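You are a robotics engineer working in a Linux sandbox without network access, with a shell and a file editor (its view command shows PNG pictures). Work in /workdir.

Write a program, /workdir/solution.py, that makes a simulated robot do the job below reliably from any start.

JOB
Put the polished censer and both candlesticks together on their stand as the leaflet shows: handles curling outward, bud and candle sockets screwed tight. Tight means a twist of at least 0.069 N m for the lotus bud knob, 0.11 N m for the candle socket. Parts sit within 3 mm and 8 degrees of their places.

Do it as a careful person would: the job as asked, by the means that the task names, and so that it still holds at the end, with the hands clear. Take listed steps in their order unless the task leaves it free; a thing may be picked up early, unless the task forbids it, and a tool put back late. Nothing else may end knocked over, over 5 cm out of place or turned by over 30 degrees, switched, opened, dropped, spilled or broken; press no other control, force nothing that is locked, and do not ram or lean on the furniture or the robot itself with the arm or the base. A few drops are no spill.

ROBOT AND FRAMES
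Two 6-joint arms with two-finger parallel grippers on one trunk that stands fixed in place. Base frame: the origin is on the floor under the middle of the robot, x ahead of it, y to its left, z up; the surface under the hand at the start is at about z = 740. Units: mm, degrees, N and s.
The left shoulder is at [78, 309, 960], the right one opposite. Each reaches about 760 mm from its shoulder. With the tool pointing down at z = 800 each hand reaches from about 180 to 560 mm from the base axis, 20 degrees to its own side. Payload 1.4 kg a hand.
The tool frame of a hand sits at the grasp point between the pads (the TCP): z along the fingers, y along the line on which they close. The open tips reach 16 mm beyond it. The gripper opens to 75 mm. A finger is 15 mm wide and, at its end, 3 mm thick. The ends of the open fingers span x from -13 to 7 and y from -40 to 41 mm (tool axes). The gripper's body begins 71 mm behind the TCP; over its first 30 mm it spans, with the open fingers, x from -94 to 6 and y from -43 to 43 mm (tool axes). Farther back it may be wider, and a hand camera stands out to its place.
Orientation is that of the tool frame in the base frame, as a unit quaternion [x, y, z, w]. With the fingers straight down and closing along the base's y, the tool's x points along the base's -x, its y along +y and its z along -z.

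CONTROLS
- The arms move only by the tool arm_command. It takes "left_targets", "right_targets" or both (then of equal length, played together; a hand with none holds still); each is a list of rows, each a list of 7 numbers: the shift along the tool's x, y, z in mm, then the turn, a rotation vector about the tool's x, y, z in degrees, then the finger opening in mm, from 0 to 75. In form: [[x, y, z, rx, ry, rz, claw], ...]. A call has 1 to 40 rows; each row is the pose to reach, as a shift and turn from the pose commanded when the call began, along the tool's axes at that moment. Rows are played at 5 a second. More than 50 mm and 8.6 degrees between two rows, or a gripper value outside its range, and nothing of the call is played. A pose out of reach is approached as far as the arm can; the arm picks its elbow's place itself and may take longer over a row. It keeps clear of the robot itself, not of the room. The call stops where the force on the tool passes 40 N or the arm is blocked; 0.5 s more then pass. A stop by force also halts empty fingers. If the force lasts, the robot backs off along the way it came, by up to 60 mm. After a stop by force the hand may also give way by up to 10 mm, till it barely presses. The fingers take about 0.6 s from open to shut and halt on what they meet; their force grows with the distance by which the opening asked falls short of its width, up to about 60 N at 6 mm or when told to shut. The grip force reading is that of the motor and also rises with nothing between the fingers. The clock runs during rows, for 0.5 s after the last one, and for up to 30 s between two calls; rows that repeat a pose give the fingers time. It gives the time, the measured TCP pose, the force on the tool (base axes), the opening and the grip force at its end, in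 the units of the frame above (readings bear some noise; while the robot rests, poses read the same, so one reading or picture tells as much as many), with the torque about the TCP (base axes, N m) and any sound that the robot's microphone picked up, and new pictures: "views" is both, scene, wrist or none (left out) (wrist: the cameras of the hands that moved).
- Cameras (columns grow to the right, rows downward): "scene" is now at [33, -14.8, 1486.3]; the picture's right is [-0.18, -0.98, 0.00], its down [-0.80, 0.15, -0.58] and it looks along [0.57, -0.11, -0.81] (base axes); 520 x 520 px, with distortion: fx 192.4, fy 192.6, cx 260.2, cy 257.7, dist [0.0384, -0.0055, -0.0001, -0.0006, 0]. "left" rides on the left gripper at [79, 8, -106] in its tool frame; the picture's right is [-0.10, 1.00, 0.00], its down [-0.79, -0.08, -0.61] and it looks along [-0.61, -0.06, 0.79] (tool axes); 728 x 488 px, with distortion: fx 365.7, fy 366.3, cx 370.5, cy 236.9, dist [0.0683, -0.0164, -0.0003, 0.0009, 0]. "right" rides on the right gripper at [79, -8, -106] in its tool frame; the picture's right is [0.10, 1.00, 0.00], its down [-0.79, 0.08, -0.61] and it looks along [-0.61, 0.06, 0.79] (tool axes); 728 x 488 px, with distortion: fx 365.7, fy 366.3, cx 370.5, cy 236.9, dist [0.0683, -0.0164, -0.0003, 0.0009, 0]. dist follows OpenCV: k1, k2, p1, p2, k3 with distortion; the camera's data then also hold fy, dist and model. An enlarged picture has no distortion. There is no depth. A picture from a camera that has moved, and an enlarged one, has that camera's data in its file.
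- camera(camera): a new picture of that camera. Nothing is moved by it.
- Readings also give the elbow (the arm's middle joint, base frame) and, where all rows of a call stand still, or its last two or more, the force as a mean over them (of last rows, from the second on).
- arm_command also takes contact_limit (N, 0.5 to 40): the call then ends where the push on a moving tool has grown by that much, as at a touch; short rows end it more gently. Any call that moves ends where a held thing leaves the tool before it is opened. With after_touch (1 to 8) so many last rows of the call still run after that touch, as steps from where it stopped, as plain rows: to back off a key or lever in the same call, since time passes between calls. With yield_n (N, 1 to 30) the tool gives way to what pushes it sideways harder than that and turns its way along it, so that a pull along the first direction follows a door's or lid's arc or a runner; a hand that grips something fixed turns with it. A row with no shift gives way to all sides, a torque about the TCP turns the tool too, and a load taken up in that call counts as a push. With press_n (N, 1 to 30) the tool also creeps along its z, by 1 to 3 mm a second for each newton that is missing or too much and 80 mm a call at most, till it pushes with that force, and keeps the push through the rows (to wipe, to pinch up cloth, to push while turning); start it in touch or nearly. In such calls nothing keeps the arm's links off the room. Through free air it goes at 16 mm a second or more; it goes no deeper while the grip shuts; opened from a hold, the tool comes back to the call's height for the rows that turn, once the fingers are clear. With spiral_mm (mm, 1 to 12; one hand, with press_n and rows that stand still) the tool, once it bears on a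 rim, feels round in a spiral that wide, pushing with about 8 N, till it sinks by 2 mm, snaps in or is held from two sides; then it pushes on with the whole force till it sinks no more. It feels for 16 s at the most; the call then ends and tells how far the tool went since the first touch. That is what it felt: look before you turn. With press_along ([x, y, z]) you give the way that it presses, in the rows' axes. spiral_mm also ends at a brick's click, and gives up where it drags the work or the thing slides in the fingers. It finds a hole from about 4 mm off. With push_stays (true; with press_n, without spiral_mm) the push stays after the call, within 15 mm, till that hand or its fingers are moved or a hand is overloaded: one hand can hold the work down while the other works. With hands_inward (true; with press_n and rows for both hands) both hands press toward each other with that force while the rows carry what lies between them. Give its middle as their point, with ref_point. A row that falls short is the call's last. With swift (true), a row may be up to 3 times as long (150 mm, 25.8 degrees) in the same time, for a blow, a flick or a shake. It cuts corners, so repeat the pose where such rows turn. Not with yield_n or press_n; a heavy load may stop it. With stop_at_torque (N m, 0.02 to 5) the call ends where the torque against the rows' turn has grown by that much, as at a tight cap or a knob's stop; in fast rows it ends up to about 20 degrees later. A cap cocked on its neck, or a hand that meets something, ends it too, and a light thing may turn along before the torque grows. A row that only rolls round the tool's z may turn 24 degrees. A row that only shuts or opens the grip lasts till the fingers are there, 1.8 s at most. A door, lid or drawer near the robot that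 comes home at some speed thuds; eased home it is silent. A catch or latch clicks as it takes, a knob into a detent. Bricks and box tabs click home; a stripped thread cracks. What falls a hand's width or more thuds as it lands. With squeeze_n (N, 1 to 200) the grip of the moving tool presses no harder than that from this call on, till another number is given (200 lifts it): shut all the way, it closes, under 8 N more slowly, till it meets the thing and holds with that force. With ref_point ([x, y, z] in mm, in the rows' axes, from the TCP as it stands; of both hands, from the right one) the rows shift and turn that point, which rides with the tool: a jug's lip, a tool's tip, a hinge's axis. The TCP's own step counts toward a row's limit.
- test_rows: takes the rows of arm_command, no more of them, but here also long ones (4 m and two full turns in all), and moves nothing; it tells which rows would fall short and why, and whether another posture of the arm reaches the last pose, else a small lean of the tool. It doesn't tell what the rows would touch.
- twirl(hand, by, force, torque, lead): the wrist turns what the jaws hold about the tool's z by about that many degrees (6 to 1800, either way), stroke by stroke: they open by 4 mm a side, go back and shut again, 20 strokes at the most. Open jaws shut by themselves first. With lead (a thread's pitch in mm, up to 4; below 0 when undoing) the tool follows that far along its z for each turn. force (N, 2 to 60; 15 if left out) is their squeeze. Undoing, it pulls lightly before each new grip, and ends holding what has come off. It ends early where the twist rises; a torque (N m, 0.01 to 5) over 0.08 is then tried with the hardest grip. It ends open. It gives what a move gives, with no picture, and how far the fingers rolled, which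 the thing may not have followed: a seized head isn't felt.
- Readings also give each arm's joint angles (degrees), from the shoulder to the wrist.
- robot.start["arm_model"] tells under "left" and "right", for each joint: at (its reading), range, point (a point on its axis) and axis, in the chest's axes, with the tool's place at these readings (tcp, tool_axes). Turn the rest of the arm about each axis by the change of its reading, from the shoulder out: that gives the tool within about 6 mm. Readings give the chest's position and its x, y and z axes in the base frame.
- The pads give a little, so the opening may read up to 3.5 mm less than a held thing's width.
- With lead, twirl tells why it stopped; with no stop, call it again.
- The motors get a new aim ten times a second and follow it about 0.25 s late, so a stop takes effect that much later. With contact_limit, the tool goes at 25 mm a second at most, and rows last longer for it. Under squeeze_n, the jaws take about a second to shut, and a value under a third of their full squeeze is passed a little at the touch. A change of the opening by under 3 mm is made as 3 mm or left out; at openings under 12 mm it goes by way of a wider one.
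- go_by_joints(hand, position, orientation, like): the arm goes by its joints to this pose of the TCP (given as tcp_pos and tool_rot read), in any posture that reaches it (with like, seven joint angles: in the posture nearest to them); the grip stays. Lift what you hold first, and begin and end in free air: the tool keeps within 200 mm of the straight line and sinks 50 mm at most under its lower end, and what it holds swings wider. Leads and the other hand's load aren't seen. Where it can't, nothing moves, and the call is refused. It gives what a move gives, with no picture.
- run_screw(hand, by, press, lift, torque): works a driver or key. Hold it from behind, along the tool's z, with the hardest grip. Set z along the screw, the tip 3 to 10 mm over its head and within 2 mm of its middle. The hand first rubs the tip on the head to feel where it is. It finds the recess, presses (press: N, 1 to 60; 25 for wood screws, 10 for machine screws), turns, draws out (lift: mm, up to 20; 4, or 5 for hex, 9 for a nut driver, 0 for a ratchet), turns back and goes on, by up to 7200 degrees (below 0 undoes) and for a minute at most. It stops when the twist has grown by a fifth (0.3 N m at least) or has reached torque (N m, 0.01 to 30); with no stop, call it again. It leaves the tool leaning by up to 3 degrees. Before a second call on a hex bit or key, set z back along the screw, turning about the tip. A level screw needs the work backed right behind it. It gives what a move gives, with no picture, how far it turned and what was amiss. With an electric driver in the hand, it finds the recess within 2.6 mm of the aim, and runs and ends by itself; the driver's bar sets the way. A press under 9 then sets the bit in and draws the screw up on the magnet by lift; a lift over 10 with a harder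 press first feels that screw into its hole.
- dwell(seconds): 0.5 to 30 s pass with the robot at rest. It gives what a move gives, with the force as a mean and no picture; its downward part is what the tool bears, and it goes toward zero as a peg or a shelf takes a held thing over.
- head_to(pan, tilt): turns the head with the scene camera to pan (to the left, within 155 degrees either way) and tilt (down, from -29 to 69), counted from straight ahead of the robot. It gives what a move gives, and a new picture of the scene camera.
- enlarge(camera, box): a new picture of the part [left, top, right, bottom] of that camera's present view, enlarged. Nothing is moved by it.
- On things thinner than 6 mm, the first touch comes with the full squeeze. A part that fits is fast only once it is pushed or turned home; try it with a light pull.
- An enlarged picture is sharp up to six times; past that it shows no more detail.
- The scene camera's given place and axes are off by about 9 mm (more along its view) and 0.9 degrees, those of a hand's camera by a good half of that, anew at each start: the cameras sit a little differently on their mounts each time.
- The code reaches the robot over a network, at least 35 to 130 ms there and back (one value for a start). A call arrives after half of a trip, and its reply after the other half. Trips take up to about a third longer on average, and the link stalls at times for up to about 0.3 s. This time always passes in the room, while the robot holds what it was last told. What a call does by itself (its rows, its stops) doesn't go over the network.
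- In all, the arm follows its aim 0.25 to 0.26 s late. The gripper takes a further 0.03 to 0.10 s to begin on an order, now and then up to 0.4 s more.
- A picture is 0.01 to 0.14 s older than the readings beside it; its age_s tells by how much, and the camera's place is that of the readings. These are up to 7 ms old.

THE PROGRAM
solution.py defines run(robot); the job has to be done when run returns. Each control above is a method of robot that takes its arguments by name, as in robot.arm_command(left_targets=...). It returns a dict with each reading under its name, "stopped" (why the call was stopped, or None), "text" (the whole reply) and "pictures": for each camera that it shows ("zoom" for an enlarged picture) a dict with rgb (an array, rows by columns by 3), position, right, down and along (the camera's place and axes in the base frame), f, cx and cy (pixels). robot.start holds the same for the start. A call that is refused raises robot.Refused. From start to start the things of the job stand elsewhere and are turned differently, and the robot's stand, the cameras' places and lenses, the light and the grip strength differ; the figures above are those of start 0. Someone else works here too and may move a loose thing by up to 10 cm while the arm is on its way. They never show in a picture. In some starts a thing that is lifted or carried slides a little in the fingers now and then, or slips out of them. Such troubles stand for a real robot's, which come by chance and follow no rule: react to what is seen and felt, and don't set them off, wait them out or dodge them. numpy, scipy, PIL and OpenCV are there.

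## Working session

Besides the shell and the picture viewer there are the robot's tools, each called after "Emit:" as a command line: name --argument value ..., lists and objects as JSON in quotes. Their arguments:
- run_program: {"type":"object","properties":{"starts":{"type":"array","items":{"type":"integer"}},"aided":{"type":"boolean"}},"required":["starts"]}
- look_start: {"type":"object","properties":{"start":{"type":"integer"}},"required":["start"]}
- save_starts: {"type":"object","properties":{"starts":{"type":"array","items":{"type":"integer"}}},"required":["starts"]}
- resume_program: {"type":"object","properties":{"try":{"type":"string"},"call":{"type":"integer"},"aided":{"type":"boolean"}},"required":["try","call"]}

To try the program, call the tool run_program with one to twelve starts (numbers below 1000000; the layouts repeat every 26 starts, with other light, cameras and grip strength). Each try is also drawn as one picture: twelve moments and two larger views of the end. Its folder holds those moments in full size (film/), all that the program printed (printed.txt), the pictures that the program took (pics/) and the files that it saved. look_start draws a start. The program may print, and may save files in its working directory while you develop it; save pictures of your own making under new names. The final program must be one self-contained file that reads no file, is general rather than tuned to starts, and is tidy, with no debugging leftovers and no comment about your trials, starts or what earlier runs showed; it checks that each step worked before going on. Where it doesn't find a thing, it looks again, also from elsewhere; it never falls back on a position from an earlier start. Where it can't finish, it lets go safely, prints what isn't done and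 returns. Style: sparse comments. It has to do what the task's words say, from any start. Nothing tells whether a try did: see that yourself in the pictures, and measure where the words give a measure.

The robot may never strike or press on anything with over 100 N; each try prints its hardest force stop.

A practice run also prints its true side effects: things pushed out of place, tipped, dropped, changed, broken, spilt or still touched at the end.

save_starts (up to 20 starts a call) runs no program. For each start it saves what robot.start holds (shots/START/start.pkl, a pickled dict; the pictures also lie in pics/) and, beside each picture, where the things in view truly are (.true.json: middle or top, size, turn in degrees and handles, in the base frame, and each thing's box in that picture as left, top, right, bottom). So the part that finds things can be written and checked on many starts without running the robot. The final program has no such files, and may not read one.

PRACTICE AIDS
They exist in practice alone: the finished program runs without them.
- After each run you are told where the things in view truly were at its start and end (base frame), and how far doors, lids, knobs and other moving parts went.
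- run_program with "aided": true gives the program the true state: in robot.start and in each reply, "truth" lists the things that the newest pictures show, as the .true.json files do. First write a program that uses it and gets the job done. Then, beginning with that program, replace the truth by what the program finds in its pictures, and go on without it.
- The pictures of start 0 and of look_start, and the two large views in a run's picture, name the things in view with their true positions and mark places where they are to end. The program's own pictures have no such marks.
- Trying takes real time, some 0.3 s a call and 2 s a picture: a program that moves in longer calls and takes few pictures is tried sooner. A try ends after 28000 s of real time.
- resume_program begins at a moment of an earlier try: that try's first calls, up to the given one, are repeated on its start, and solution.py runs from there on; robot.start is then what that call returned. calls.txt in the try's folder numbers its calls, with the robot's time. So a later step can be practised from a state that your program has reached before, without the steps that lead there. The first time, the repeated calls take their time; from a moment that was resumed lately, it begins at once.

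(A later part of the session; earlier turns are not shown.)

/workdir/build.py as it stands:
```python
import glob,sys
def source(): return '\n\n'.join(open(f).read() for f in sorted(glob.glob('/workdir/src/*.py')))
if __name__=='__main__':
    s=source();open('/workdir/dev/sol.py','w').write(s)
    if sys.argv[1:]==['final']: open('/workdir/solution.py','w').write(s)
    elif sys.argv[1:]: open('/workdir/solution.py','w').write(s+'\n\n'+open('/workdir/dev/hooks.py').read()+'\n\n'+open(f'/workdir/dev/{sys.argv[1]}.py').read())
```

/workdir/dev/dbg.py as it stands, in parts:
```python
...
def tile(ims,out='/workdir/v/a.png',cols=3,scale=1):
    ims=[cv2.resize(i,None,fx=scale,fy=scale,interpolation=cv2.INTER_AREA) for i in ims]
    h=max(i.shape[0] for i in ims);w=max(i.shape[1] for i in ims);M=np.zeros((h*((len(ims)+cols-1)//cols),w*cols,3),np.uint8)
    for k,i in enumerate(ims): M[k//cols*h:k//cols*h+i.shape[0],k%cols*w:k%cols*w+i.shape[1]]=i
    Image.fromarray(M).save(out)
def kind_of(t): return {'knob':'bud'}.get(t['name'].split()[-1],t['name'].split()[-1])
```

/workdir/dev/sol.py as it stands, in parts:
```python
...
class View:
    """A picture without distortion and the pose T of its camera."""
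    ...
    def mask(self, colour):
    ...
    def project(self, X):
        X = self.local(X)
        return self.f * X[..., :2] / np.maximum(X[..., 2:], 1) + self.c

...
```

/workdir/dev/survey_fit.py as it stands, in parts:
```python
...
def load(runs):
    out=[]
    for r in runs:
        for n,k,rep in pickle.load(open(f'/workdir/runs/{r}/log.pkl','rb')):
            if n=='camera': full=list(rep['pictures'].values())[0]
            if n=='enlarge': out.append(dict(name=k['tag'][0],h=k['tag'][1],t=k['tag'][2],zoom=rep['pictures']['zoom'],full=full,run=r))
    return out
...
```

```bash
cd /workdir; cat src/a_base.py src/b_shapes.py
```

```text
"""Assembles the brass censer set on its stand in the leaflet's order.

The scene camera maps the table; outlines of the known parts are fitted to the hand cameras' pictures,
which calibrates the arms and guides each part to its seat. Units: mm, degrees.
"""
from collections import Counter, namedtuple

import cv2
import numpy as np
from scipy.linalg import block_diag
from scipy.spatial import cKDTree
from scipy.spatial.transform import Rotation

TABLE = 740.0
SIDE = {'left': 1, 'right': -1}
inv, norm = np.linalg.inv, np.linalg.norm


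class Trouble(Exception):
    """A step did not work out as planned."""


# ---------------------------------------------------------------- poses

def turn(i, j, angle):
    a = np.radians(angle)
    T = np.zeros(np.shape(a) + (4, 4)) + np.eye(4)
    T[..., i, i] = T[..., j, j] = np.cos(a)
    T[..., j, i], T[..., i, j] = np.sin(a), -np.sin(a)
    return T


def rx(angle):
    return turn(1, 2, angle)


def ry(angle):
    return turn(2, 0, angle)


def rz(angle):
    return turn(0, 1, angle)


def shift(x=0, y=0, z=0):
    T = np.zeros(np.broadcast(x, y, z).shape + (4, 4)) + np.eye(4)
    T[..., 0, 3], T[..., 1, 3], T[..., 2, 3] = x, y, z
    return T


def pose(position, rotation):
    T = shift(*position)
    T[:3, :3] = rotation.as_matrix()
    return T


def apply(T, X):
    return X @ np.swapaxes(T[..., :3, :3], -1, -2) + (T[..., None, :3, 3] if T.ndim > 2 else T[:3, 3])


def nudge(T, d, about=None):
    """T shifted by d[:3] and turned by the rotation vector d[3:] about a point, its own origin by default."""
    about = T[:3, 3] if about is None else about
    return pose(about + d[:3], Rotation.from_rotvec(d[3:], degrees=True)) @ shift(*-about) @ T


def between(A, B):
    """The nudge that takes A to B."""
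    R = Rotation.from_matrix(B[..., :3, :3] @ np.swapaxes(A[..., :3, :3], -1, -2))
    return np.concatenate([(B - A)[..., :3, 3], R.as_rotvec(degrees=True)], -1)


def spread(sigma, axes=np.eye(4)):
    """Covariance of a nudge whose deviations are given along the axes of a pose."""
    A = block_diag(axes[:3, :3], axes[:3, :3]) * sigma
    return A @ A.T


def unit(v):
    return v / (norm(v, axis=-1, keepdims=True) + 1e-12)


def wrap(angle, period=360):
    return (angle + period / 2) % period - period / 2


def yaw(T):
    return np.degrees(np.arctan2(-T[..., 0, 1], T[..., 1, 1]))


def tilt(T):
    return np.degrees(np.arccos(np.clip(T[..., 2, 2], -1, 1)))
# ---------------------------------------------------------------- shapes

def lathe(profile, x=0, y=0):
    n = 48 if max(r for r, _ in profile) > 13 else 28
    a = np.arange(n) * 2 * np.pi / n
    return np.array([np.c_[x + r * np.cos(a), y + r * np.sin(a), np.full(n, z)] for r, z in profile])


def boxes(rings):
    return np.array([[[x1, y0, z], [x1, y1, z], [x0, y1, z], [x0, y0, z]] for x0, x1, y0, y1, z in rings], float)


def slab(profile, x=0):
    return boxes([(x - a, x + a, -b, b, z) for a, b, z in profile])


def plate(profile, half):
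    return boxes([(x0, x1, -half, half, z) for x0, x1, z in profile])


class Shape:
    """A solid made of lofts (stacks of rings); a loft that runs downward is a hole."""

    def __init__(self, lofts, colour='brass', steel=(), step=1.2, cell=.5, crease=33):
        self.solids = [L for L in lofts if L[-1, 0, 2] > L[0, 0, 2]]
        self.colour, self.cell = colour, cell
        self.corners = np.concatenate([L.reshape(-1, 3) for L in self.solids])
        self.lo, self.hi = self.corners.min(0), self.corners.max(0)
        self.mid = (self.lo + self.hi) / 2
        self.radius = norm(self.corners - self.mid, axis=1).max()
        self._sample_edges(lofts, steel, step, crease)
        self._fill(lofts)
        self._sample_skin()

    def _sample_edges(self, lofts, steel, step, crease):
        rows, tinted = [], []
        for i, L in enumerate(lofts):
            hole, ahead = L[-1, 0, 2] < L[0, 0, 2], np.roll(L, -1, 1)
            faces = unit(np.cross(ahead[:-1] - L[1:], ahead[1:] - L[:-1]))
            up = np.zeros_like(faces[:1]) + [0, 0, 1]
            capped = np.concatenate([up if hole else -up, faces, up])
            rings = np.stack([L, ahead, capped[:-1], capped[1:]], 2).reshape(-1, 4, 3)
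            seams = np.stack([L[:-1], L[1:], faces, np.roll(faces, 1, 1)], 2).reshape(-1, 4, 3)
            rows += [rings, seams]
            tinted += [not hole and i not in steel] * (len(rings) + len(seams))
        E = np.concatenate(rows)
        length = norm(E[:, 1] - E[:, 0], axis=1)
        n = np.maximum(1, np.round(length / step)).astype(int)
        i = np.repeat(np.arange(len(E)), n)
        t = (np.arange(len(i)) - np.repeat(np.cumsum(n) - n, n) + .5) / n[i]
        self.points = E[i, 0] + (E[i, 1] - E[i, 0]) * t[:, None]
        self.tangent, self.face_a, self.face_b = unit(E[i, 1] - E[i, 0]), E[i, 2], E[i, 3]
        self.length, self.tinted = (length / n)[i], np.array(tinted)[i]
        self.sharp = (self.face_a * self.face_b).sum(1) < np.cos(np.radians(crease))

    def _fill(self, lofts):
        self.origin = self.lo - 2 * self.cell
        grid = np.zeros(np.ceil((self.hi - self.lo) / self.cell).astype(int)[::-1] + 5, np.uint8)
        for L in lofts:
            hole = L[-1, 0, 2] < L[0, 0, 2]
            L = L[::-1] if hole else L
            z, inset = L[:, 0, 2], (-1 if hole else .8) * self.cell
            for k, layer in enumerate(grid):
                h = self.origin[2] + k * self.cell
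                if z[0] + inset <= h <= z[-1] - inset:
                    u = np.interp(h, z, np.arange(len(z)))
                    j = min(int(u), len(z) - 2)
                    ring = (L[j] + (L[j + 1] - L[j]) * (u - j) - self.origin)[:, :2] / self.cell
                    cv2.fillPoly(layer, [np.round(ring * 16).astype(np.int32)], int(not hole), shift=4)
        self.grid = np.array([cv2.erode(layer, np.ones((3, 3))) for layer in grid], bool)

    def _sample_skin(self):
        padded = np.pad(self.grid, 1)
        inner = np.logical_and.reduce([np.roll(padded, s, a) for s in (-1, 1) for a in range(3)])[1:-1, 1:-1, 1:-1]
        X = np.r_[self.points, np.argwhere(self.grid & ~inner)[:, ::-1] * self.cell + self.origin]
        self.skin, self.rough = (X[np.unique(np.floor(X / d), axis=0, return_index=True)[1]]
                                 for d in (max(3, 2 * self.cell), 9))

    def hides(self, T, X, eye):
        """Which of the points X the shape, standing at T, hides from the eye."""
        X = (X - T[:3, 3]) @ T[:3, :3]
        ray = (eye - T[:3, 3]) @ T[:3, :3] - X
        far = norm(ray, axis=1)
        ray = ray / far[:, None] + 1e-9
        a, b = (self.lo - X) / ray, (self.hi - X) / ray
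        t0 = np.maximum(np.minimum(a, b).max(1), 2.4 * self.cell)
        t1 = np.minimum(np.maximum(a, b).min(1), far)
        hidden = t1 > t0
        t = t0[hidden, None] + (t1 - t0)[hidden, None] * np.linspace(0, 1, 48) ** 1.3
        at = (X[hidden, None] + ray[hidden, None] * t[..., None] - self.origin) / self.cell + .5
        at = np.clip(at.astype(np.int32), 0, np.array(self.grid.shape[::-1]) - 1)
        hidden[hidden] = self.grid[at[..., 2], at[..., 1], at[..., 0]].any(1)
        return hidden


LEGS = [(x, y) for x in (-21, 21) for y in (-14, 14)]
EAR, RECESS = 44.2, 115
SHAPES = {
    'stand': Shape([slab([(155, 48, 0), (155, 48, 25)]), slab([(36.6, 26.6, 25), (36.6, 26.6, 19)])]
                   + [lathe([(26.7, 25), (26.7, 19)], x) for x in (-RECESS, RECESS)], 'wood', step=2.5, cell=1),
    'block': Shape([slab([(60, 35, 0), (60, 35, 22)])], 'wood', step=2.5, cell=1),
    'leaflet': Shape([boxes([(-211, 211, -91, -80, 0), (-211, 211, 91, 102, 266)])], 'paper', step=6, cell=3),
    'plinth': Shape([slab([(35, 25, 0), (36, 26, 1), (36, 26, 12), (35.4, 25.4, 12.7)]),
                     slab([(33, 24, 12.7), (33, 24, 22)])] + [lathe([(5.15, 22), (5.15, 15)], *p) for p in LEGS]),
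    'bowl': Shape([lathe([(14.6, 17.9), (32.7, 28.8), (36.5, 37.8), (36.5, 43.6), (33.9, 51.9), (27.4, 58.1),
                          (27, 68.8)])]
                  + [lathe([(2, 0), (3.9, 1.4), (3.9, 10.6), (7, 21.5), (7, 24)], *p) for p in LEGS]
                  + [slab([(11.5, 6.9, 36.7), (11.5, 6.9, 53.3)], x) for x in (-44.5, 44.5)]
                  + [lathe([(23.9, 68.8), (23.9, 30)])]
                  + [slab([(3.4, 3.35, 53.3), (3.4, 3.35, 40.3)], x) for x in (-EAR, EAR)]),
    'lid': Shape([lathe([(21.5, 0), (23.4, 2), (23.4, 6.5)]),
                  lathe([(28, 6), (28, 15), (22, 22), (10, 27), (2.5, 27.7)]),
                  lathe([(2.5, 27.4), (2.5, 35.6), (1.5, 36.6)])], steel=[2]),
    'bud': Shape([lathe([(8.6, 0), (10, 3.6), (10, 14.3), (6.2, 23.2), (.8, 30.5)]),
                  lathe([(2.8, 11), (2.8, 1), (3.8, 0)])], step=.8),
    'handle': Shape([slab([(2.2, 2.2, 0), (3, 3, 1.5), (3, 3, 12)]),
                     plate([(-7.5, 7.5, 12.3), (-5.5, 5.5, 38), (-1.4, 11, 46), (3, 17.5, 54.5), (16, 17.5, 57.2)], 3),
                     plate([(17.5 - 6.3 * np.cos(a), 17.5 + 6.3 * np.cos(a), 51 + 6.3 * np.sin(a))
                            for a in np.linspace(-1.4, 1.4, 9)], 3.4)], step=.8),
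    'foot': Shape([lathe([(25, 0), (26, 1), (26, 15), (15, 21), (9, 28.5), (11, 33.3)]),
                   lathe([(3, 33.3), (3, 107.3), (1.8, 108.5)])], steel=[1]),
    'stem': Shape([lathe([(11.5, 0), (11.5, 4), (7, 8), (7.5, 13), (12, 21), (12, 34), (7.5, 42), (7, 47), (11.5, 51),
                          (11.5, 55)]), lathe([(4.8, 55), (3.6, 54), (3.6, 0)])]),
    'dish': Shape([lathe([(22, 0), (28, 4), (28, 13)]), lathe([(26, 13), (26, 4), (20, 3.5)]),
                   lathe([(10, 3.5), (10, 10)]), lathe([(3.6, 10), (3.6, 0)])]),
    'socket': Shape([lathe([(9, 0), (11, 5), (11, 27), (12.5, 30)]), lathe([(8, 30), (8, 15)]),
                     lathe([(3.3, 11), (3.3, 1), (4.4, 0)])], step=.8),
}
NEEDED = Counter(stand=1, block=1, leaflet=1, plinth=1, bowl=1, lid=1, bud=1, handle=2, foot=2, stem=2, dish=2,
                 socket=2)
ROUND = {'lid', 'bud', 'foot', 'stem', 'dish', 'socket'}
FALLEN = {'bud': [ry(90)], 'socket': [ry(87), ry(180)], 'stem': [ry(90)], 'handle': [rx(90), rx(-90)]}

# A finger's sections from its root to its tip: z, back x, front x, inner y, outer y.
FINGER = np.array([(-71, -94, 8, 2.5, 28), (-44, -58.9, 7.2, 2.5, 18.4), (-29.7, -42.2, 7.2, .7, 12.5),
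                   (-13.1, -28.8, 6.8, 0, 6.2), (14, -9.1, 6.1, 0, 1.9), (16, -4.6, 3.8, 0, .7)])


def finger_loft(side, gap=0, grow=0):
    rings = [[(front + grow, inner - grow, z), (front + grow, outer + grow, z),
              (back - grow, (outer if z > 0 else .7 * outer) + grow, z), (back - grow, inner - grow, z)][::side]
             for z, back, front, inner, outer in FINGER]
    L = (np.array(rings) + [0, gap / 2, 0]) * [1, side, 1]
    L[-1, :, 2] += grow
    return L


FINGER_SHAPES = {side: Shape([finger_loft(side, grow=.8)], None, step=4, cell=1) for side in (1, -1)}
PALM_SHAPE = Shape([slab([(55, 100, -110), (55, 100, -58)], -42)], None, step=20, cell=4)


class Body:
    """A shape at a pose. With a covariance, a fit may move it; it also follows its base."""

    def __init__(self, shape, T, cov=None, base=None):
        self.shape, self.T, self.cov, self.base = shape, T, cov, base
        self.score = self.seen = self.contrast = 0

    @property
    def centre(self):
        return apply(self.T, self.shape.mid)

    def chain(self):
        """The body and all that it rests on."""
        return [self] + (self.base.chain() if self.base else [])


class Thing(Body):
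    def __init__(self, kind, T):
        super().__init__(SHAPES[kind], T)
        self.kind = kind


def resting(kind, T, height=TABLE):
    """T, raised or lowered till the shape stands on a level surface."""
    return shift(z=height - apply(T, SHAPES[kind].corners)[:, 2].min()) @ T
```

```bash
cd /workdir; cat src/c_vision.py; cat dev/dbg.py dev/t_find.py
```

```text
# ---------------------------------------------------------------- pictures

def camera_pose(pic):
    return pose(pic['position'], Rotation.from_matrix(np.c_[pic['right'], pic['down'], pic['along']]))


def stitch(pics):
    """One picture out of enlargements that share their viewpoint."""
    f = min(p['f'] for p in pics)
    ends = np.array([(np.array([(0, 0), p['rgb'].shape[1::-1]]) - (p['cx'], p['cy'])) / p['f'] for p in pics])
    lo, hi = ends[:, 0].min(0), ends[:, 1].max(0)
    size, centre = tuple(int(v) for v in (hi - lo) * f), -lo * f
    total = 0
    for p in pics:
        k = f / p['f']
        ramps = [np.minimum(np.arange(n) + 1, n - np.arange(n)).clip(0, 30) for n in p['rgb'].shape[:2]]
        weight = np.minimum.outer(*ramps)[..., None] ** 2
        place = np.array([[k, 0, centre[0] - k * p['cx']], [0, k, centre[1] - k * p['cy']]])
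        total = total + cv2.warpAffine(np.dstack([p['rgb'] * weight, weight]).astype(np.float32), place, size)
    rgb = (total[..., :3] / np.maximum(total[..., 3:], 1e-3)).round().astype(np.uint8)
    return dict(pics[0], rgb=rgb, f=f, cx=centre[0], cy=centre[1])


class View:
    """A picture without distortion and the pose T of its camera."""

    def __init__(self, pic, T=None):
        self.rgb, self.f, self.c = pic['rgb'], pic['f'], np.array([pic['cx'], pic['cy']])
        if 'dist' in pic:
            K, plain = (np.array([[self.f, 0, self.c[0]], [0, fy, self.c[1]], [0, 0, 1]]) for fy in (pic['fy'], self.f))
            self.rgb = cv2.undistort(self.rgb, K, np.array(pic['dist']), None, plain)
        self.T = camera_pose(pic) if T is None else T
        self.size = np.array(self.rgb.shape[1::-1])
        self.valid = cv2.erode(self.rgb.any(2).astype(np.uint8), np.ones((9, 9)), borderValue=0) > 0
        self._levels, self._masks = {}, None

    def level(self, blur):
        if blur not in self._levels:
            self._levels[blur] = np.log(cv2.GaussianBlur(self.rgb.astype(np.float32), (0, 0), blur) + 25)
        return self._levels[blur]

    def mask(self, colour):
        if self._masks is None:
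            L = np.log(cv2.GaussianBlur(self.rgb.astype(np.float32), (0, 0), 1) + 6)
            red, warm = L[..., 0] - L[..., 1], L[..., 1] - L[..., 2]
            blue = (red + warm < -.12) & (warm < 0)
            if blue.mean() > .05:
                red = red - np.clip(np.median(red[blue]) + .15, -.08, .08)
                warm = warm - np.clip(np.median(warm[blue]) + .13, -.08, .08)
            brass = (warm > .28 + .8 * np.maximum(red, 0)) & (red > -.15)
            masks = dict(table=(red + warm < -.13) & (warm < 0), brass=brass, wood=(red > .17) & (warm < .1 + .9 * red))
            masks['paper'] = ~masks['table'] & ~masks['wood'] & (L[..., 1] > 4.3)
            self._masks = {k: cv2.morphologyEx(m.astype(np.uint8), cv2.MORPH_CLOSE, np.ones((3, 3)))
                           for k, m in masks.items()}
        return self._masks[colour]

    def local(self, X):
        return (X - self.T[:3, 3]) @ self.T[:3, :3]

    def project(self, X):
        X = self.local(X)
        return self.f * X[..., :2] / np.maximum(X[..., 2:], 1) + self.c

    def on_level(self, u, height):
        ray = self.T[:3, :3] @ np.r_[(u - self.c) / self.f, 1]
        return self.T[:3, 3] + ray * (height - self.T[2, 3]) / min(ray[2], -1e-3)

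    def paint(self, image, body, origin=0, scale=1, value=1):
        for L in body.shape.solids:
            X = apply(body.T, L)
            if self.local(X)[..., 2].min() > 10:
                u = np.round(((self.project(X) - origin + .5) / scale - .5) * 16).astype(np.int32)
                for j in range(len(L) - 1):
                    cv2.fillConvexPoly(image, cv2.convexHull(u[j:j + 2].reshape(-1, 2)), value, shift=4)
        return image


def read_at(image, u):
    u = u.astype(np.float32).reshape(len(u), -1, 2)
    return cv2.remap(image, u[..., 0], u[..., 1], cv2.INTER_LINEAR, borderMode=cv2.BORDER_REPLICATE)


# ---------------------------------------------------------------- fitting shapes to pictures

Outline = namedtuple('Outline', 'X u normal rim spacing')


def outline(view, body, blockers, most=400, border=0):
    """Points on the body's visible edges, with their pixels and outward normals in the picture."""
    shape, eye = body.shape, view.T[:3, 3]
    toward = (eye - body.T[:3, 3]) @ body.T[:3, :3] - shape.points
    a, b = (np.einsum('ij,ij->i', face, toward) > 0 for face in (shape.face_a, shape.face_b))
    k = np.flatnonzero((a != b) | (a & shape.sharp))
    X = apply(body.T, shape.points[k])
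    u = view.project(X)
    keep = (view.local(X)[:, 2] > 20) & (u > -border).all(1) & (u < view.size - 1 + border).all(1)
    if not border:
        keep[keep] = view.valid[tuple(u[keep].astype(int).T[::-1])]
    stride = 1 + keep.sum() // (2 * most)
    k, X = k[keep][::stride], X[keep][::stride]
    sight = unit(body.centre - eye)
    for other in blockers:
        off = other.centre - eye
        if len(k) and norm(np.cross(off, sight)) < other.shape.radius + shape.radius * 1.3:
            keep = ~other.shape.hides(other.T, X, eye)
            k, X = k[keep], X[keep]
    u, R = view.project(X), .1 * body.T[:3, :3].T
    along = view.project(X + shape.tangent[k] @ R) - u
    normal = unit(along[:, ::-1] * [1, -1])
    outward = view.project(X + (shape.face_a + shape.face_b)[k] @ R) - u
    normal *= np.where((outward * normal).sum(1) < 0, -1, 1)[:, None]
    keep = norm(along, axis=1) * view.local(X)[:, 2] / view.f > .025
    spacing = norm(along, axis=1) * 10 * shape.length[k] * stride
    return Outline(X[keep], u[keep], normal[keep], ((a != b) & shape.tinted)[k][keep], spacing[keep])


def edges(view, line, reach):
    """Offsets along each normal, and how much each looks like an edge."""
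    step = max(1, round(reach / 16))
    d = np.arange(-np.ceil(reach / step) - 2, np.ceil(reach / step) + 3) * step
    aside = line.normal[:, ::-1] * [-1.5 * step, 1.5 * step]
    rays = [read_at(view.level(.8 * step), (line.u + s * aside)[:, None] + line.normal[:, None] * d[:, None])
            for s in (-1, 0, 1)]
    mean = sum(rays) / 3
    slope = norm(mean[:, 2:] - mean[:, :-2], axis=2)
    a, b, c = slope[:, :-2], slope[:, 1:-1], slope[:, 2:]
    peak = (b > a) & (b >= c) & (b > .025)
    clean = np.maximum(b - .7 * norm(rays[2] - rays[0], axis=2)[:, 2:-2], 0) ** 2
    offset = d[2:-2] + peak * step * .5 * (a - c) / np.minimum(a - 2 * b + c, -1e-9)
    return offset, peak * clean / (clean + .06 ** 2)


def pixel_rates(view, line, about):
    X = view.local(line.X)
    g = np.c_[line.normal, -(line.normal * X[:, :2]).sum(1) / X[:, 2]] * view.f / X[:, 2:] @ view.T[:3, :3].T
    return np.c_[g, np.radians(np.cross(line.X - about, g))]


def fit(view, bodies, others=(), camera=None, reach=(12, 6, 3)):
    """Moves the free bodies, and the camera if it has a covariance, so that the outlines meet the edges."""
    free = [b for b in bodies if b.cov is not None]
    prior = block_diag(*[inv(c) for c in [np.eye(6) * 1e-9 if camera is None else camera] + [b.cov for b in free]])
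    total, H = np.zeros(len(prior)), prior
    for px in reach:
        data = {}
        for body in bodies:
            body.score = body.seen = 0
            line = outline(view, body, [*bodies, *others])
            if len(line.u) >= 8:
                J = np.zeros((len(line.u), len(prior)))
                J[:, :6] = -pixel_rates(view, line, view.T[:3, 3])
                for i, mover in enumerate(free, 1):
                    if mover in body.chain():
                        J[:, 6 * i:6 * i + 6] = pixel_rates(view, line, mover.T[:3, 3])
                data[body] = (*edges(view, line, px), J, np.minimum(line.spacing / 60, .1), line)
        if not data:
            break
        offset, strength, J, share = (np.concatenate([row[i] for row in data.values()]) for i in range(4))
        d = np.zeros(len(prior))
        for s in np.geomspace(px / 2, max(px / 6, .6), 8):
            miss = offset - (J @ d)[:, None]
            p = strength * np.exp(-.5 * (miss / s) ** 2)
            p *= share[:, None] / (p.sum(1, keepdims=True) + .15) / s ** 2
            H = (J.T * p.sum(1)) @ J + prior
            d = d + np.linalg.solve(H, J.T @ (p * miss).sum(1) - prior @ (total + d))
        total += d
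        for body, (offset, strength, J, share, line) in data.items():
            hit = (strength * np.exp(-.5 * (offset - (J @ d)[:, None]) ** 2)).max(1)
            body.score, body.seen = np.average(hit, weights=line.spacing), line.spacing.sum()
            if body.shape.colour and line.rim.any():
                sides = read_at(view.mask(body.shape.colour), line.u[:, None] + line.normal[:, None] * [[-4], [4]])
                body.fill, body.contrast = sides[line.rim, 0].mean(), (sides[line.rim] @ [1., -1.]).mean()
        view.T = nudge(view.T, d[:6])
        pivots = {b: b.T[:3, 3] for b in free}
        for body in bodies:
            for mover in body.chain():
                if mover in pivots:
                    body.T = nudge(body.T, d[6:].reshape(-1, 6)[free.index(mover)], pivots[mover])
    return inv(H)[:6, :6]


def search(view, bodies, others, cov, about, rng):
    """The common nudge of the bodies, within its covariance, that lays them best over their colours."""
    lines = {b: outline(view, b, [b, *others], 60, view.f * .2) for b in bodies}
    mean, scatter, info = np.zeros(6), 1.5 * cov, inv(cov)
    for n, blur in ((2500, 6), (800, 5), (500, 3), (400, 2), (400, 2)):
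        blur *= view.f / 365
        d = rng.multivariate_normal(mean, scatter, n)
        R = Rotation.from_rotvec(d[:, 3:], degrees=True).as_matrix()
        soft = {c: cv2.GaussianBlur((view.mask(c) * view.valid).astype(np.float32), (0, 0), blur)
                for c in {b.shape.colour for b in bodies}}
        score = -np.einsum('ni,ij,nj->n', d, info, d)
        for body, line in lines.items():
            if line.rim.any():
                u = view.project((line.X[line.rim] - about) @ R.transpose(0, 2, 1) + (about + d[:, :3])[:, None])
                step = line.normal[line.rim] * blur
                gain = read_at(soft[body.shape.colour], u - step) - read_at(soft[body.shape.colour], u + step)
                gain *= ((u > blur * 3) & (u < view.size - blur * 3)).all(2)
                score += gain @ line.spacing[line.rim] * 365 / view.f
        elite = d[np.argsort(-score)[:12]]
        mean, scatter = elite[0], (elite - elite[0]).T @ (elite - elite[0]) / 24 + scatter * .08
    return mean


# ---------------------------------------------------------------- finding things

def level_cov(lateral, turning):
    return spread([lateral, lateral, .2, .2, .2, turning])


def ways_to_rest(kind):
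    upright = [0] if kind in ROUND else np.arange(0, 360 if kind == 'leaflet' else 180, 10)
    ways = [] if kind == 'handle' else [rz(upright)]
    ways += [rz([0] if kind in ROUND and tilt(T) > 170 else np.arange(0, 360, 20)) @ T for T in FALLEN.get(kind, ())]
    return ways


def judge(view, thing, others, reach):
    """Fits a guessed thing and rates it."""
    thing.cov = level_cov(8, 12)
    fit(view, [thing], others, reach=reach)
    thing.rating = thing.score + .5 * thing.contrast
    return thing


def guesses(view, kind, spot, votes, known):
    """The best placings of a kind of thing near a spot on the table, one list for each way to rest."""
    shape = SHAPES[kind]
    spot = view.on_level(spot, TABLE + min(shape.mid[2], 25))
    px = view.f / view.local(spot)[2]
    scale = max(1, round(px * shape.radius / 22))
    half = int(px * shape.radius / scale * 1.15) + 2
    corner = np.round(view.project(spot)) - 2 * half * scale
    place = np.array([[1, 0, -corner[0]], [0, 1, -corner[1]]])
    window = cv2.resize(cv2.warpAffine(votes, place, (4 * half * scale,) * 2), (4 * half,) * 2,
                        interpolation=cv2.INTER_AREA)
    for way in ways_to_rest(kind):
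        found = []
        for R in way:
            thing = Thing(kind, resting(kind, R @ shift(*-shape.mid)))
            thing.T = shift(*(view.on_level(view.project(spot), thing.centre[2]) - thing.centre)) @ thing.T
            stamp = view.paint(np.zeros((2 * half,) * 2, np.float32), thing, corner + half * scale, scale)
            _, gain, _, at = cv2.minMaxLoc(cv2.matchTemplate(window, stamp, cv2.TM_CCORR))
            u = view.project(thing.centre) + (np.array(at) - half) * scale
            thing.T = shift(*(view.on_level(u, thing.centre[2]) - thing.centre)) @ thing.T
            found.append((gain * scale ** 2, thing))
        yield sorted(found, key=lambda pair: -pair[0])[:1 if len(way) == 1 else 4]


def find(view, known, others=()):
    """Things that the picture shows on the table and that are missing from the known ones."""
    blue = cv2.morphologyEx(view.mask('table'), cv2.MORPH_OPEN, np.ones((15, 15)))
    if not blue.any():
        return []
    top = cv2.fillConvexPoly(np.zeros_like(blue), cv2.convexHull(cv2.findNonZero(blue)), 1) * view.valid
    new = []
    for colour in ('paper', 'wood', 'brass', 'brass'):
        have = [*known, *new]
        if colour == 'brass':
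            new += handles_in_block(view, have)
            have = [*known, *new]
        kinds = [k for k in NEEDED - Counter(t.kind for t in have) if SHAPES[k].colour == colour]
        taken = np.zeros_like(top)
        for body in [*others] + [t for t in have if t.shape.colour in (colour, 'paper')]:
            view.paint(taken, body)
        open_ = top * (1 - cv2.dilate(taken, np.ones((7, 7))))
        mask = view.mask(colour) * open_
        votes = (mask - open_ * (1. - mask) * np.where(view.mask('table'), 1, .2)).astype(np.float32)
        mask = cv2.morphologyEx(mask, cv2.MORPH_OPEN, np.ones((5, 5)))
        _, _, stats, spots = cv2.connectedComponentsWithStats(cv2.morphologyEx(mask, cv2.MORPH_CLOSE, np.ones((5, 5))))
        rated = []
        for area, spot in zip(stats[1:, 4], spots[1:]):
            px = view.f / view.local(view.on_level(spot, TABLE))[2]
            if kinds and area > {'brass': 150, 'wood': 2000, 'paper': 8000}[colour] * px ** 2:
                options = [pair for k in kinds for way in guesses(view, k, spot, votes, have) for pair in way]
                best = max(gain for gain, _ in options)
                rated += [judge(view, t, [*have, *others], np.array([.3, .15, 0, 0]) * px * min(t.shape.radius, 80) + 3)
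                          for gain, t in options if gain > max(.55 * best, .2 * area)]
        for thing in sorted(rated, key=lambda t: -t.rating):
            have = [*known, *new]
            spare = (NEEDED - Counter(t.kind for t in have))[thing.kind]
            if spare and thing.rating > .62 and not any(overlap(thing, t) for t in have if t.kind != 'leaflet'):
                new.append(thing)
    return new


def overlap(a, b):
    if norm(a.centre - b.centre) > a.shape.radius + b.shape.radius:
        return False
    inside = [apply(inv(q.T) @ p.T, p.shape.rough) for p, q in ((a, b), (b, a))]
    return any(((X > q.shape.lo + 1) & (X < q.shape.hi - 1)).all(1).mean() > .25 for X, q in zip(inside, (b, a)))


def handles_in_block(view, have):
    new = []
    for block in (t for t in have if t.kind == 'block'):
        for x in (-28, 28):
            if sum(t.kind == 'handle' for t in have) + len(new) < NEEDED['handle']:
                ways = [Thing('handle', block.T @ shift(x, 0, 10) @ rz(a)) for a in (-90, 90)]
                for thing in ways:
                    thing.cov = level_cov(1, 2)
                    fit(view, [thing], have, reach=(4, 3))
                    thing.rating, thing.base = thing.score + .5 * thing.contrast, block
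                best = max(ways, key=lambda t: t.rating)
                if best.rating > .55 and not any(overlap(best, t) for t in have if t.kind == 'handle'):
                    new.append(best)
    return new
import pickle,time,numpy as np,cv2
from PIL import Image
np.set_printoptions(precision=2,suppress=True,linewidth=170)
def overlay(S,view,bodies,others=(),scale=1):
    im=cv2.resize(view.rgb,None,fx=scale,fy=scale,interpolation=cv2.INTER_CUBIC)
    for b in bodies:
        l=S['outline'](view,b,[*bodies,*others],3000)
        for p,s in zip(l.u,l.rim): cv2.circle(im,tuple(int(v) for v in np.round(((p+.5)*scale-.5)*16)),9,(255,0,255) if s else (0,255,255),-1,cv2.LINE_AA,4)
    return im
def tile(ims,out='/workdir/v/a.png',cols=3,scale=1):
    ims=[cv2.resize(i,None,fx=scale,fy=scale,interpolation=cv2.INTER_AREA) for i in ims]
    h=max(i.shape[0] for i in ims);w=max(i.shape[1] for i in ims);M=np.zeros((h*((len(ims)+cols-1)//cols),w*cols,3),np.uint8)
    for k,i in enumerate(ims): M[k//cols*h:k//cols*h+i.shape[0],k%cols*w:k%cols*w+i.shape[1]]=i
    Image.fromarray(M).save(out)
def kind_of(t): return {'knob':'bud'}.get(t['name'].split()[-1],t['name'].split()[-1])
import time;t=time.time()
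from sol import *
from dbg import *
print('import',time.time()-t)
M=pickle.load(open('mosaics.pkl','rb'));ims=[]
for s,(m,truth) in M.items():
    t=time.time();v=View(m);T=find(v,[]);t=time.time()-t
    print(s,f'{t:.1f}s missing',dict(NEEDED-Counter(b.kind for b in T)),' '.join(f'{b.kind[:4]}{b.rating:.2f}' for b in T))
    for b in T: b.cov=level_cov(15,5);b.base=None
    fit(v,[b for b in T if b.kind!='leaflet'],camera=spread([6,6,9,.9,.9,.9]),reach=(8,4,3,3))
    A,B=[],[];msg=''
    for tr in truth:
        c=[b for b in T if b.kind==kind_of(tr)]
        if not c: continue
        b=min(c,key=lambda b:norm(b.centre-tr['centre']));A.append(b.centre[:2]);B.append(tr['centre'][:2])
        if b.kind not in ROUND or tr['tilt']>45: msg+=f" {b.kind[:4]} {wrap(yaw(b.T)-tr['yaw'],360 if b.kind in('handle','bud','socket') else 180):.0f}"
    A,B=np.array(A),np.array(B);a=(A-A.mean(0))@[1,1j];b=(B-B.mean(0))@[1,1j];k=(a.conj()@b)/(a.conj()@a)
    print('   off',(A-B).mean(0),'rot %.2f scale %.4f'%(np.degrees(np.angle(k)),abs(k)),'res',abs(a*k/abs(k)-b).round(1),msg)
    ims.append(overlay(globals(),v,T))
tile(ims[3:7:3],cols=1)
```

```bash
cd /workdir; cat dev/kin.py; cat dev/armfit3.py; cat dev/hand.py; cat solution.py
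```

```text
import numpy as np, pickle, os, time
from scipy.spatial.transform import Rotation as Rot
np.set_printoptions(precision=2, suppress=True, linewidth=160)
SIDE={'left':1,'right':-1}
LO=np.array([-148,-88,2,-88,-88,-118.]);HI=np.array([148,118,175,88,88,118.])
def rx(a): a=np.radians(a);c,s=np.cos(a),np.sin(a);return np.array([[1,0,0],[0,c,-s],[0,s,c]])
def ry(a): a=np.radians(a);c,s=np.cos(a),np.sin(a);return np.array([[c,0,s],[0,1,0],[-s,0,c]])
def rz(a): a=np.radians(a);c,s=np.cos(a),np.sin(a);return np.array([[c,-s,0],[s,c,0],[0,0,1]])
def pose(p=(0,0,0),R=np.eye(3)):
    T=np.eye(4);T[:3,:3]=R;T[:3,3]=p;return T
inv=np.linalg.inv
def rvec(R): return Rot.from_matrix(R).as_rotvec(degrees=True)
def rmat(v): return Rot.from_rotvec(v,degrees=True).as_matrix()
def wrap(a): return (a+180)%360-180
def down(head,lean=0): return rz(head)@ry(180-lean)
def fk(h,q):
    s=lambda a:np.array([np.sin(np.radians(a)),0,np.cos(np.radians(a))])
    ph=q[1]+q[2]+q[3]
    W=np.array([60,300*SIDE[h],960])+rz(q[0])@(np.array([20,0,0])+264*s(q[1])+252.25*s(q[1]+q[2]-13.76)+74*s(ph))
    R=rz(q[0])@ry(ph)@rx(q[4])@rz(q[5])
    return pose(W+R@[44,0,166.3],R)
def ik(h,T):
    R=T[:3,:3];W=T[:3,3]-R@[44,0,166.3]-[60,300*SIDE[h],960]
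    az=np.degrees(np.arctan2(W[1],W[0]));M=rz(-az)@R
    wy=-np.degrees(np.arcsin(np.clip(M[1,2],-1,1)));ph=np.degrees(np.arctan2(M[0,2],M[2,2]))%360
    roll=np.degrees(np.arctan2(M[1,0],M[1,1]))
    r=np.hypot(W[0],W[1])-20-74*np.sin(np.radians(ph));z=W[2]-74*np.cos(np.radians(ph))
    c=(r*r+z*z-264**2-252.25**2)/(2*264*252.25)
    if abs(c)>1: return None
    e=np.arccos(c);sh=np.degrees(np.arctan2(r,z)-np.arctan2(252.25*np.sin(e),264+252.25*c))
    el=np.degrees(e)+13.76
    return np.array([az,sh,el,ph-sh-el,wy,roll])
def margin(h,T):
    q=ik(h,T)
    return -99 if q is None else min((q-LO).min(),(HI-q).min())
def joints(h,r):
    a=r[h+'_joint angles'];s=-SIDE[h]
    return np.array([s*a[0],a[1],a[3],a[4],s*(a[5]-90),s*a[6]])
def read(h,r): return pose(r[h+'_tcp_pos'],Rot.from_quat(r[h+'_tool_rot']).as_matrix())
def campose(p): return pose(p['position'],Rot.from_matrix(np.c_[p['right'],p['down'],p['along']]).as_matrix())
class Arm:
    def __init__(s,robot,h):
        s.robot=robot;s.h=h;s.r=robot.start
        s.cmd=read(h,s.r);s.gap=min(75,s.r[h+'_finger_gap'])
    @property
    def T(s): return read(s.h,s.r)
    def play(s,Ts,gap=None,**kw):
        if gap is not None: s.gap=gap
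        for i in range(0,len(Ts),40):
            ch=Ts[i:i+40];rows=[]
            for T in ch:
                D=inv(s.cmd)@T;rows.append([*map(float,D[:3,3]),*map(float,rvec(D[:3,:3])),float(s.gap)])
            s.r=s.robot.arm_command(**{s.h+'_targets':rows},**kw)
            s.cmd=ch[-1]
            if s.r['stopped']:
                print('STOPPED',s.r['stopped']);s.cmd=s.T;break
        return s.r
    def line(s,T,step=40,turn=8,**kw):
        A=s.cmd;d=T[:3,3]-A[:3,3];v=rvec(A[:3,:3].T@T[:3,:3])
        n=max(1,int(np.ceil(max(np.linalg.norm(d)/step,np.linalg.norm(v)/turn))))
        return s.play([pose(A[:3,3]+d*k/n,A[:3,:3]@rmat(v*k/n)) for k in range(1,n+1)],**kw)
    def jmove(s,T,**kw):
        a=ik(s.h,s.cmd);b=ik(s.h,T)
        assert margin(s.h,T)>0,(b,)
        for n in range(1,200):
            Ts=[fk(s.h,a+(b-a)*k/n) for k in range(n+1)]
            if all(np.linalg.norm(x[:3,3]-y[:3,3])<45 and np.linalg.norm(rvec(x[:3,:3].T@y[:3,:3]))<8.3 for x,y in zip(Ts,Ts[1:])):break
        return s.play(Ts[1:],**kw)
    def fix(s,T,n=1):
        for _ in range(n):
            M=s.T
            s.line(pose(s.cmd[:3,3]+T[:3,3]-M[:3,3],T[:3,:3]@M[:3,:3].T@s.cmd[:3,:3]))
class Log:
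    def __init__(s,robot):
        s._r=robot;s.start=robot.start;s.Refused=robot.Refused;s.log=[('start',{},robot.start)];s.tag=None
    def __getattr__(s,n):
        def f(**k):
            r=getattr(s._r,n)(**k);s.log.append((n,dict(k,tag=s.tag),r));return r
        return f
    def save(s,n='log.pkl'): pickle.dump(s.log,open(n,'wb'))
import cv2
def CAM(h):
    s=SIDE[h]
    R=np.array([[-0.0995*s,0.995,0],[-0.79,-0.079*s,-0.608],[-0.605,-0.0605*s,0.794]]).T
    return pose([79,8*s,-106],Rot.from_matrix(R).as_matrix())
def lookpose(P,head,elev,d,alpha=22):
    R=down(head,90-elev-alpha)
    ray=rz(head)@np.array([np.cos(np.radians(elev)),0,-np.sin(np.radians(elev))])
    return pose(np.array(P)-ray*d-R@[79,0,-106],R)
def proj(pic,P,Tc=None):
    Tc=campose(pic) if Tc is None else Tc
    X=(np.atleast_2d(P)-Tc[:3,3])@Tc[:3,:3]
    x=X[:,0]/X[:,2];y=X[:,1]/X[:,2]
    if 'dist' in pic:
        k1,k2,p1,p2,k3=pic['dist'];r2=x*x+y*y;g=1+k1*r2+k2*r2*r2
        x,y=x*g+2*p1*x*y+p2*(r2+2*x*x),y*g+p1*(r2+2*y*y)+2*p2*x*y
    return np.c_[pic['f']*x+pic['cx'],pic.get('fy',pic['f'])*y+pic['cy']]
def brass(rgb):
    f=cv2.GaussianBlur(rgb.astype(np.float32),(0,0),1)+4
    return (f[...,1]/f[...,2]>1.45)&(f[...,0]>f[...,1]*.95)
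from armfit2 import *
for d in D_: d['q']=ik(d['h'],d['read']@inv(CAM(d['h'])@pose([.6,-.15*SIDE[d['h']],.2],rmat([-.27,0,0]))))
def RX(a,i,j):
    a=np.radians(a);R=np.zeros((len(a),3,3));R[:]=np.eye(3);R[:,i,i]=R[:,j,j]=np.cos(a);R[:,j,i]=np.sin(a);R[:,i,j]=-np.sin(a);return R
def FK(h,q,L=np.zeros(4),tw=np.zeros(5)):
    n=len(q);Z=lambda a:RX(a,0,1);Y=lambda a:RX(a,2,0);X=lambda a:RX(a,1,2)
    R=Z(q[:,0]);p=R@[20+L[0],0,0];R=R@rx(tw[0])@Y(q[:,1]);p=p+R@[0,0,264+L[1]];R=R@rx(tw[1])@rz(tw[2])@Y(q[:,2]);p=p+R@(ry(-13.76)@[0,0,252.25+L[2]]);R=R@rx(tw[3])@Y(q[:,3]);p=p+R@[0,0,74+L[3]]
    R=R@rz(tw[4])@X(q[:,4])@Z(q[:,5]);return p+R@[44,0,166.3],R
SIG.update(rtcp=[3]*6,trot=[3]*3,wrot=[3]*3,tw=[1]*5,frac=[1],tool=[5]*3,roff=[3]*3)
def run(use,show=False):
    sig=np.concatenate([SIG[u] for u in use]);RR=[];chi=0
    for key in keys:
        dd=[d for d in D_ if (d['run'],d['h'])==key];h=key[1]
        q,lv,sg,W,Tt=(np.array([d[k] for d in dd]) for k in('q','lv','sg','W','T'))
        def un(x):
            o={u:np.zeros(len(SIG[u])) for u in SIG};i=0
            for u in use: n=len(SIG[u]);o[u]=(x*sig)[i:i+n];i+=n
            return o
        def res(x,raw=False):
            p=un(x);dq=p['off']+p['comp']*(lv-lv.mean(0))+p['back']*sg+p['gain']*(q-[0,30,90,60,0,0])
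            P,R=FK(h,q+dq,p['link'],p['tw']);R=FK(h,q+dq+p['rtcp']+np.r_[0,0,0,p['roff']],p['link'],p['tw'])[1]
            B=rmat(np.r_[p['brot'],0]);P=P@B.T+[60,300*SIDE[h],960]+p['base'];R=rmat(p['wrot'])@B@R@rmat(p['trot'])
            M=CAM(h)@pose(p['mount'],rmat(p['mrot']));P=P+R@M[:3,3];R=R@M[:3,:3]
            e=np.c_[P-Tt[:,:3,3],Rot.from_matrix(R@Tt[:,:3,:3].transpose(0,2,1)).as_rotvec()]
            if raw: return np.c_[e[:,:3]+200*(R[:,:,2]-Tt[:,:3,2]),np.degrees(e[:,3:])]
            return np.r_[np.einsum('nij,nj->ni',W,e).ravel(),x]
        s=least_squares(res,np.zeros(len(sig)),loss='soft_l1');RR.append(res(s.x,True));chi+=2*s.cost
        if show: print(key,*[f"{u} {un(s.x)[u].round(3 if u=='gain' else 1)}" for u in use])
    R=np.concatenate(RR);print(use[2:],'chi',round(chi),'med',1.48*np.median(abs(R),0))
if __name__=='__main__':
    b=['mount','mrot']
    for u in[['off'],['off','base'],['off','rtcp'],['off','roff'],['off','trot'],['off','wrot'],['off','wrot','base'],['off','rtcp','base'],['off','base','brot'],['off','base','tw'],['off','base','brot','tw'],['off','base','brot','comp'],['off','base','brot','back'],['off','base','brot','gain'],['off','base','brot','link'],['off','base','brot','comp','back','tw'],['off','base','brot','comp','back','tw','link','gain','rtcp']]: run(b+u)
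    run(b+['off','base','brot','comp','back'],True)
from models import *
FING=[(-71,-94,8,2,30),(-44,-59,7.2,2.5,18.4),(-30,-42.2,7.2,.7,12.5),(-13,-28.8,6.8,0,6.2),(14,-9.1,6.1,0,1.9),(16,-4.6,3.8,0,.7)]
def finger(s,m=0):
    return Shape([np.array([[[f+m,s*(i-m),z],[f+m,s*(t+m),z],[b-m,s*(t+m),z],[b-m,s*(i-m),z]][::s] for z,b,f,i,t in [(z+(m if z>15 else 0),b,f,i,t) for z,b,f,i,t in FING]],float)],step=1,cell=1)
FS={s:finger(s,5) for s in(1,-1)};PALM=Shape([slab([(55,100,-110),(55,100,-62)],-42)],step=10,cell=3)
def hand(T,gap): return [Body(FS[s],T@pose([0,s*gap/2,0])) for s in(1,-1)]+[Body(PALM,T)]
import sys; sys.path.insert(0,'/workdir/dev')
from kin import *
def run(robot):
    robot=Log(robot);h='left';A=Arm(robot,h)
    t=[t for t in robot.start['truth'] if 'stand' in t['name']][0];c=np.array(t['centre']);ax=rz(t['yaw'])[:,0];ax*=np.sign(ax[1])
    P=c+115*ax;P[2]=0
    R=down(-10,5)
    A.gap=0;A.jmove(pose(P+[0,0,850],R));A.line(pose(P+[0,0,790],R));A.line(pose(P+[0,0,764],R),step=5);print(A.T[:3,3])
    for k in range(1,10):
        A.line(pose(P+[-20*k,-4*k,764],R),step=5);print(A.T[:3,3],A.cmd[:3,3],A.r[h+'_force'],[l for l in A.r['text'].split('\n') if not l.startswith(('left','right','chest','head'))])
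    A.line(pose([0,0,100])@A.cmd);print(A.T[:3,3],A.cmd[:3,3])
```

View /workdir/v/mos9.png

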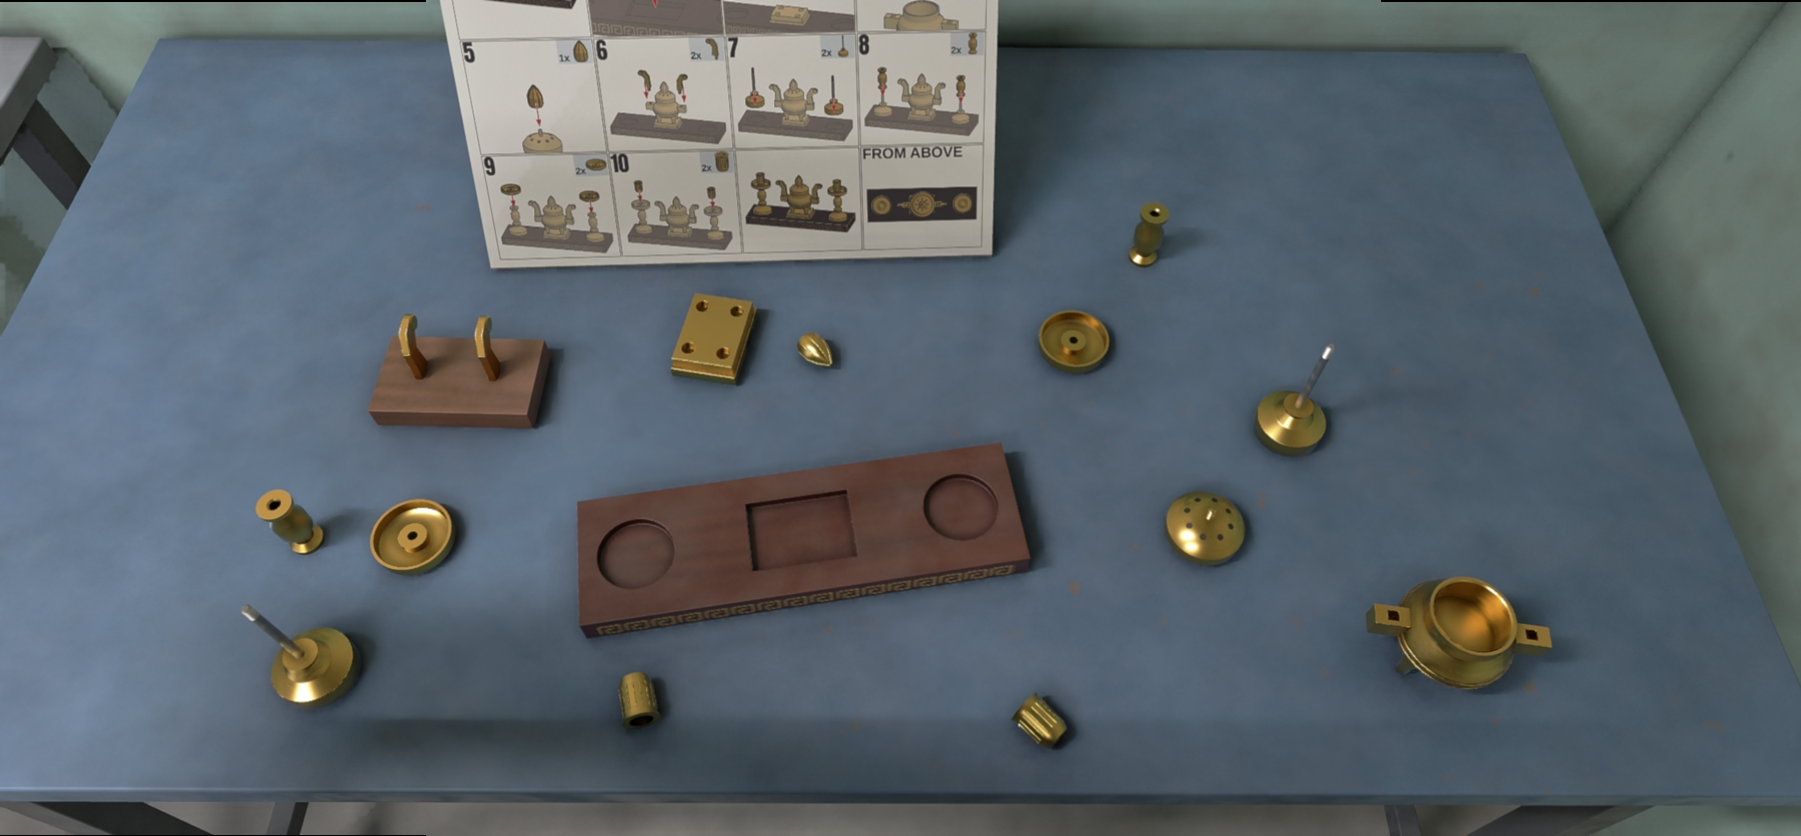

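```bash
cd /workdir/dev; export OPENBLAS_NUM_THREADS=1; python ../build.py; cat > t_mask.py <<'E'
from sol import *
from dbg import *
M=pickle.load(open('mosaics.pkl','rb'));ims=[]
for s,(m,truth) in M.items():
    v=View(m)
    im=np.zeros_like(v.rgb)
    for c,col in dict(table=(0,0,120),paper=(200,200,200),wood=(200,0,0),brass=(255,255,0)).items(): im[v.mask(c)>0]=col
    ims.append(im)
    L=np.log(cv2.GaussianBlur(v.rgb.astype(np.float32),(0,0),3)+6);red,warm=L[...,0]-L[...,1],L[...,1]-L[...,2]
    msg=''
    for t in truth:
        if kind_of(t) in('block','stand'):
            u=v.project(np.array(t['centre'])+[0,0,11]).astype(int);msg+=f" {kind_of(t)} {red[u[1],u[0]]:.2f} {warm[u[1],u[0]]:.2f} {v.rgb[u[1],u[0]]}"
    t=v.mask('table')>0
    print(s,'table %.2f %.2f'%(np.median(red[t]),np.median(warm[t])),msg,v.rgb.shape)
tile(ims,cols=2,scale=.42)
print(truth[0])
E
python t_mask.py
```

```text
0 table -0.14 -0.10  stand 0.35 0.17 [90 63 51] (832, 1812, 3)
3 table -0.16 -0.15  stand 0.34 0.13 [73 50 44] block 0.24 0.24 [86 66 50] (832, 1800, 3)
5 table -0.15 -0.13  stand 0.30 0.13 [86 63 55] block 0.28 0.24 [113  84  66] (831, 1801, 3)
7 table -0.15 -0.15  stand 0.30 0.12 [87 63 56] (830, 1804, 3)
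9 table -0.16 -0.13  stand 0.35 0.12 [78 53 46] block 0.23 0.22 [105  82  65] (836, 1801, 3)
10 table -0.14 -0.14  stand 0.35 0.16 [92 62 52] block 0.30 0.21 [130  95  75] (833, 1804, 3)
12 table -0.14 -0.14  stand 0.38 0.16 [87 58 49] block 0.25 0.21 [112  86  68] (832, 1801, 3)
14 table -0.09 -0.09  stand 0.44 0.19 [74 44 34] block 0.33 0.24 [130  92  71] (836, 1808, 3)
{'name': 'altar stand', 'centre': [435.0, 0.0, 752.0], 'size': [310.0, 96.0, 25.0], 'yaw': -90.0, 'tilt': 0, 'foot_top_z': [740.0, 765.0]}
```

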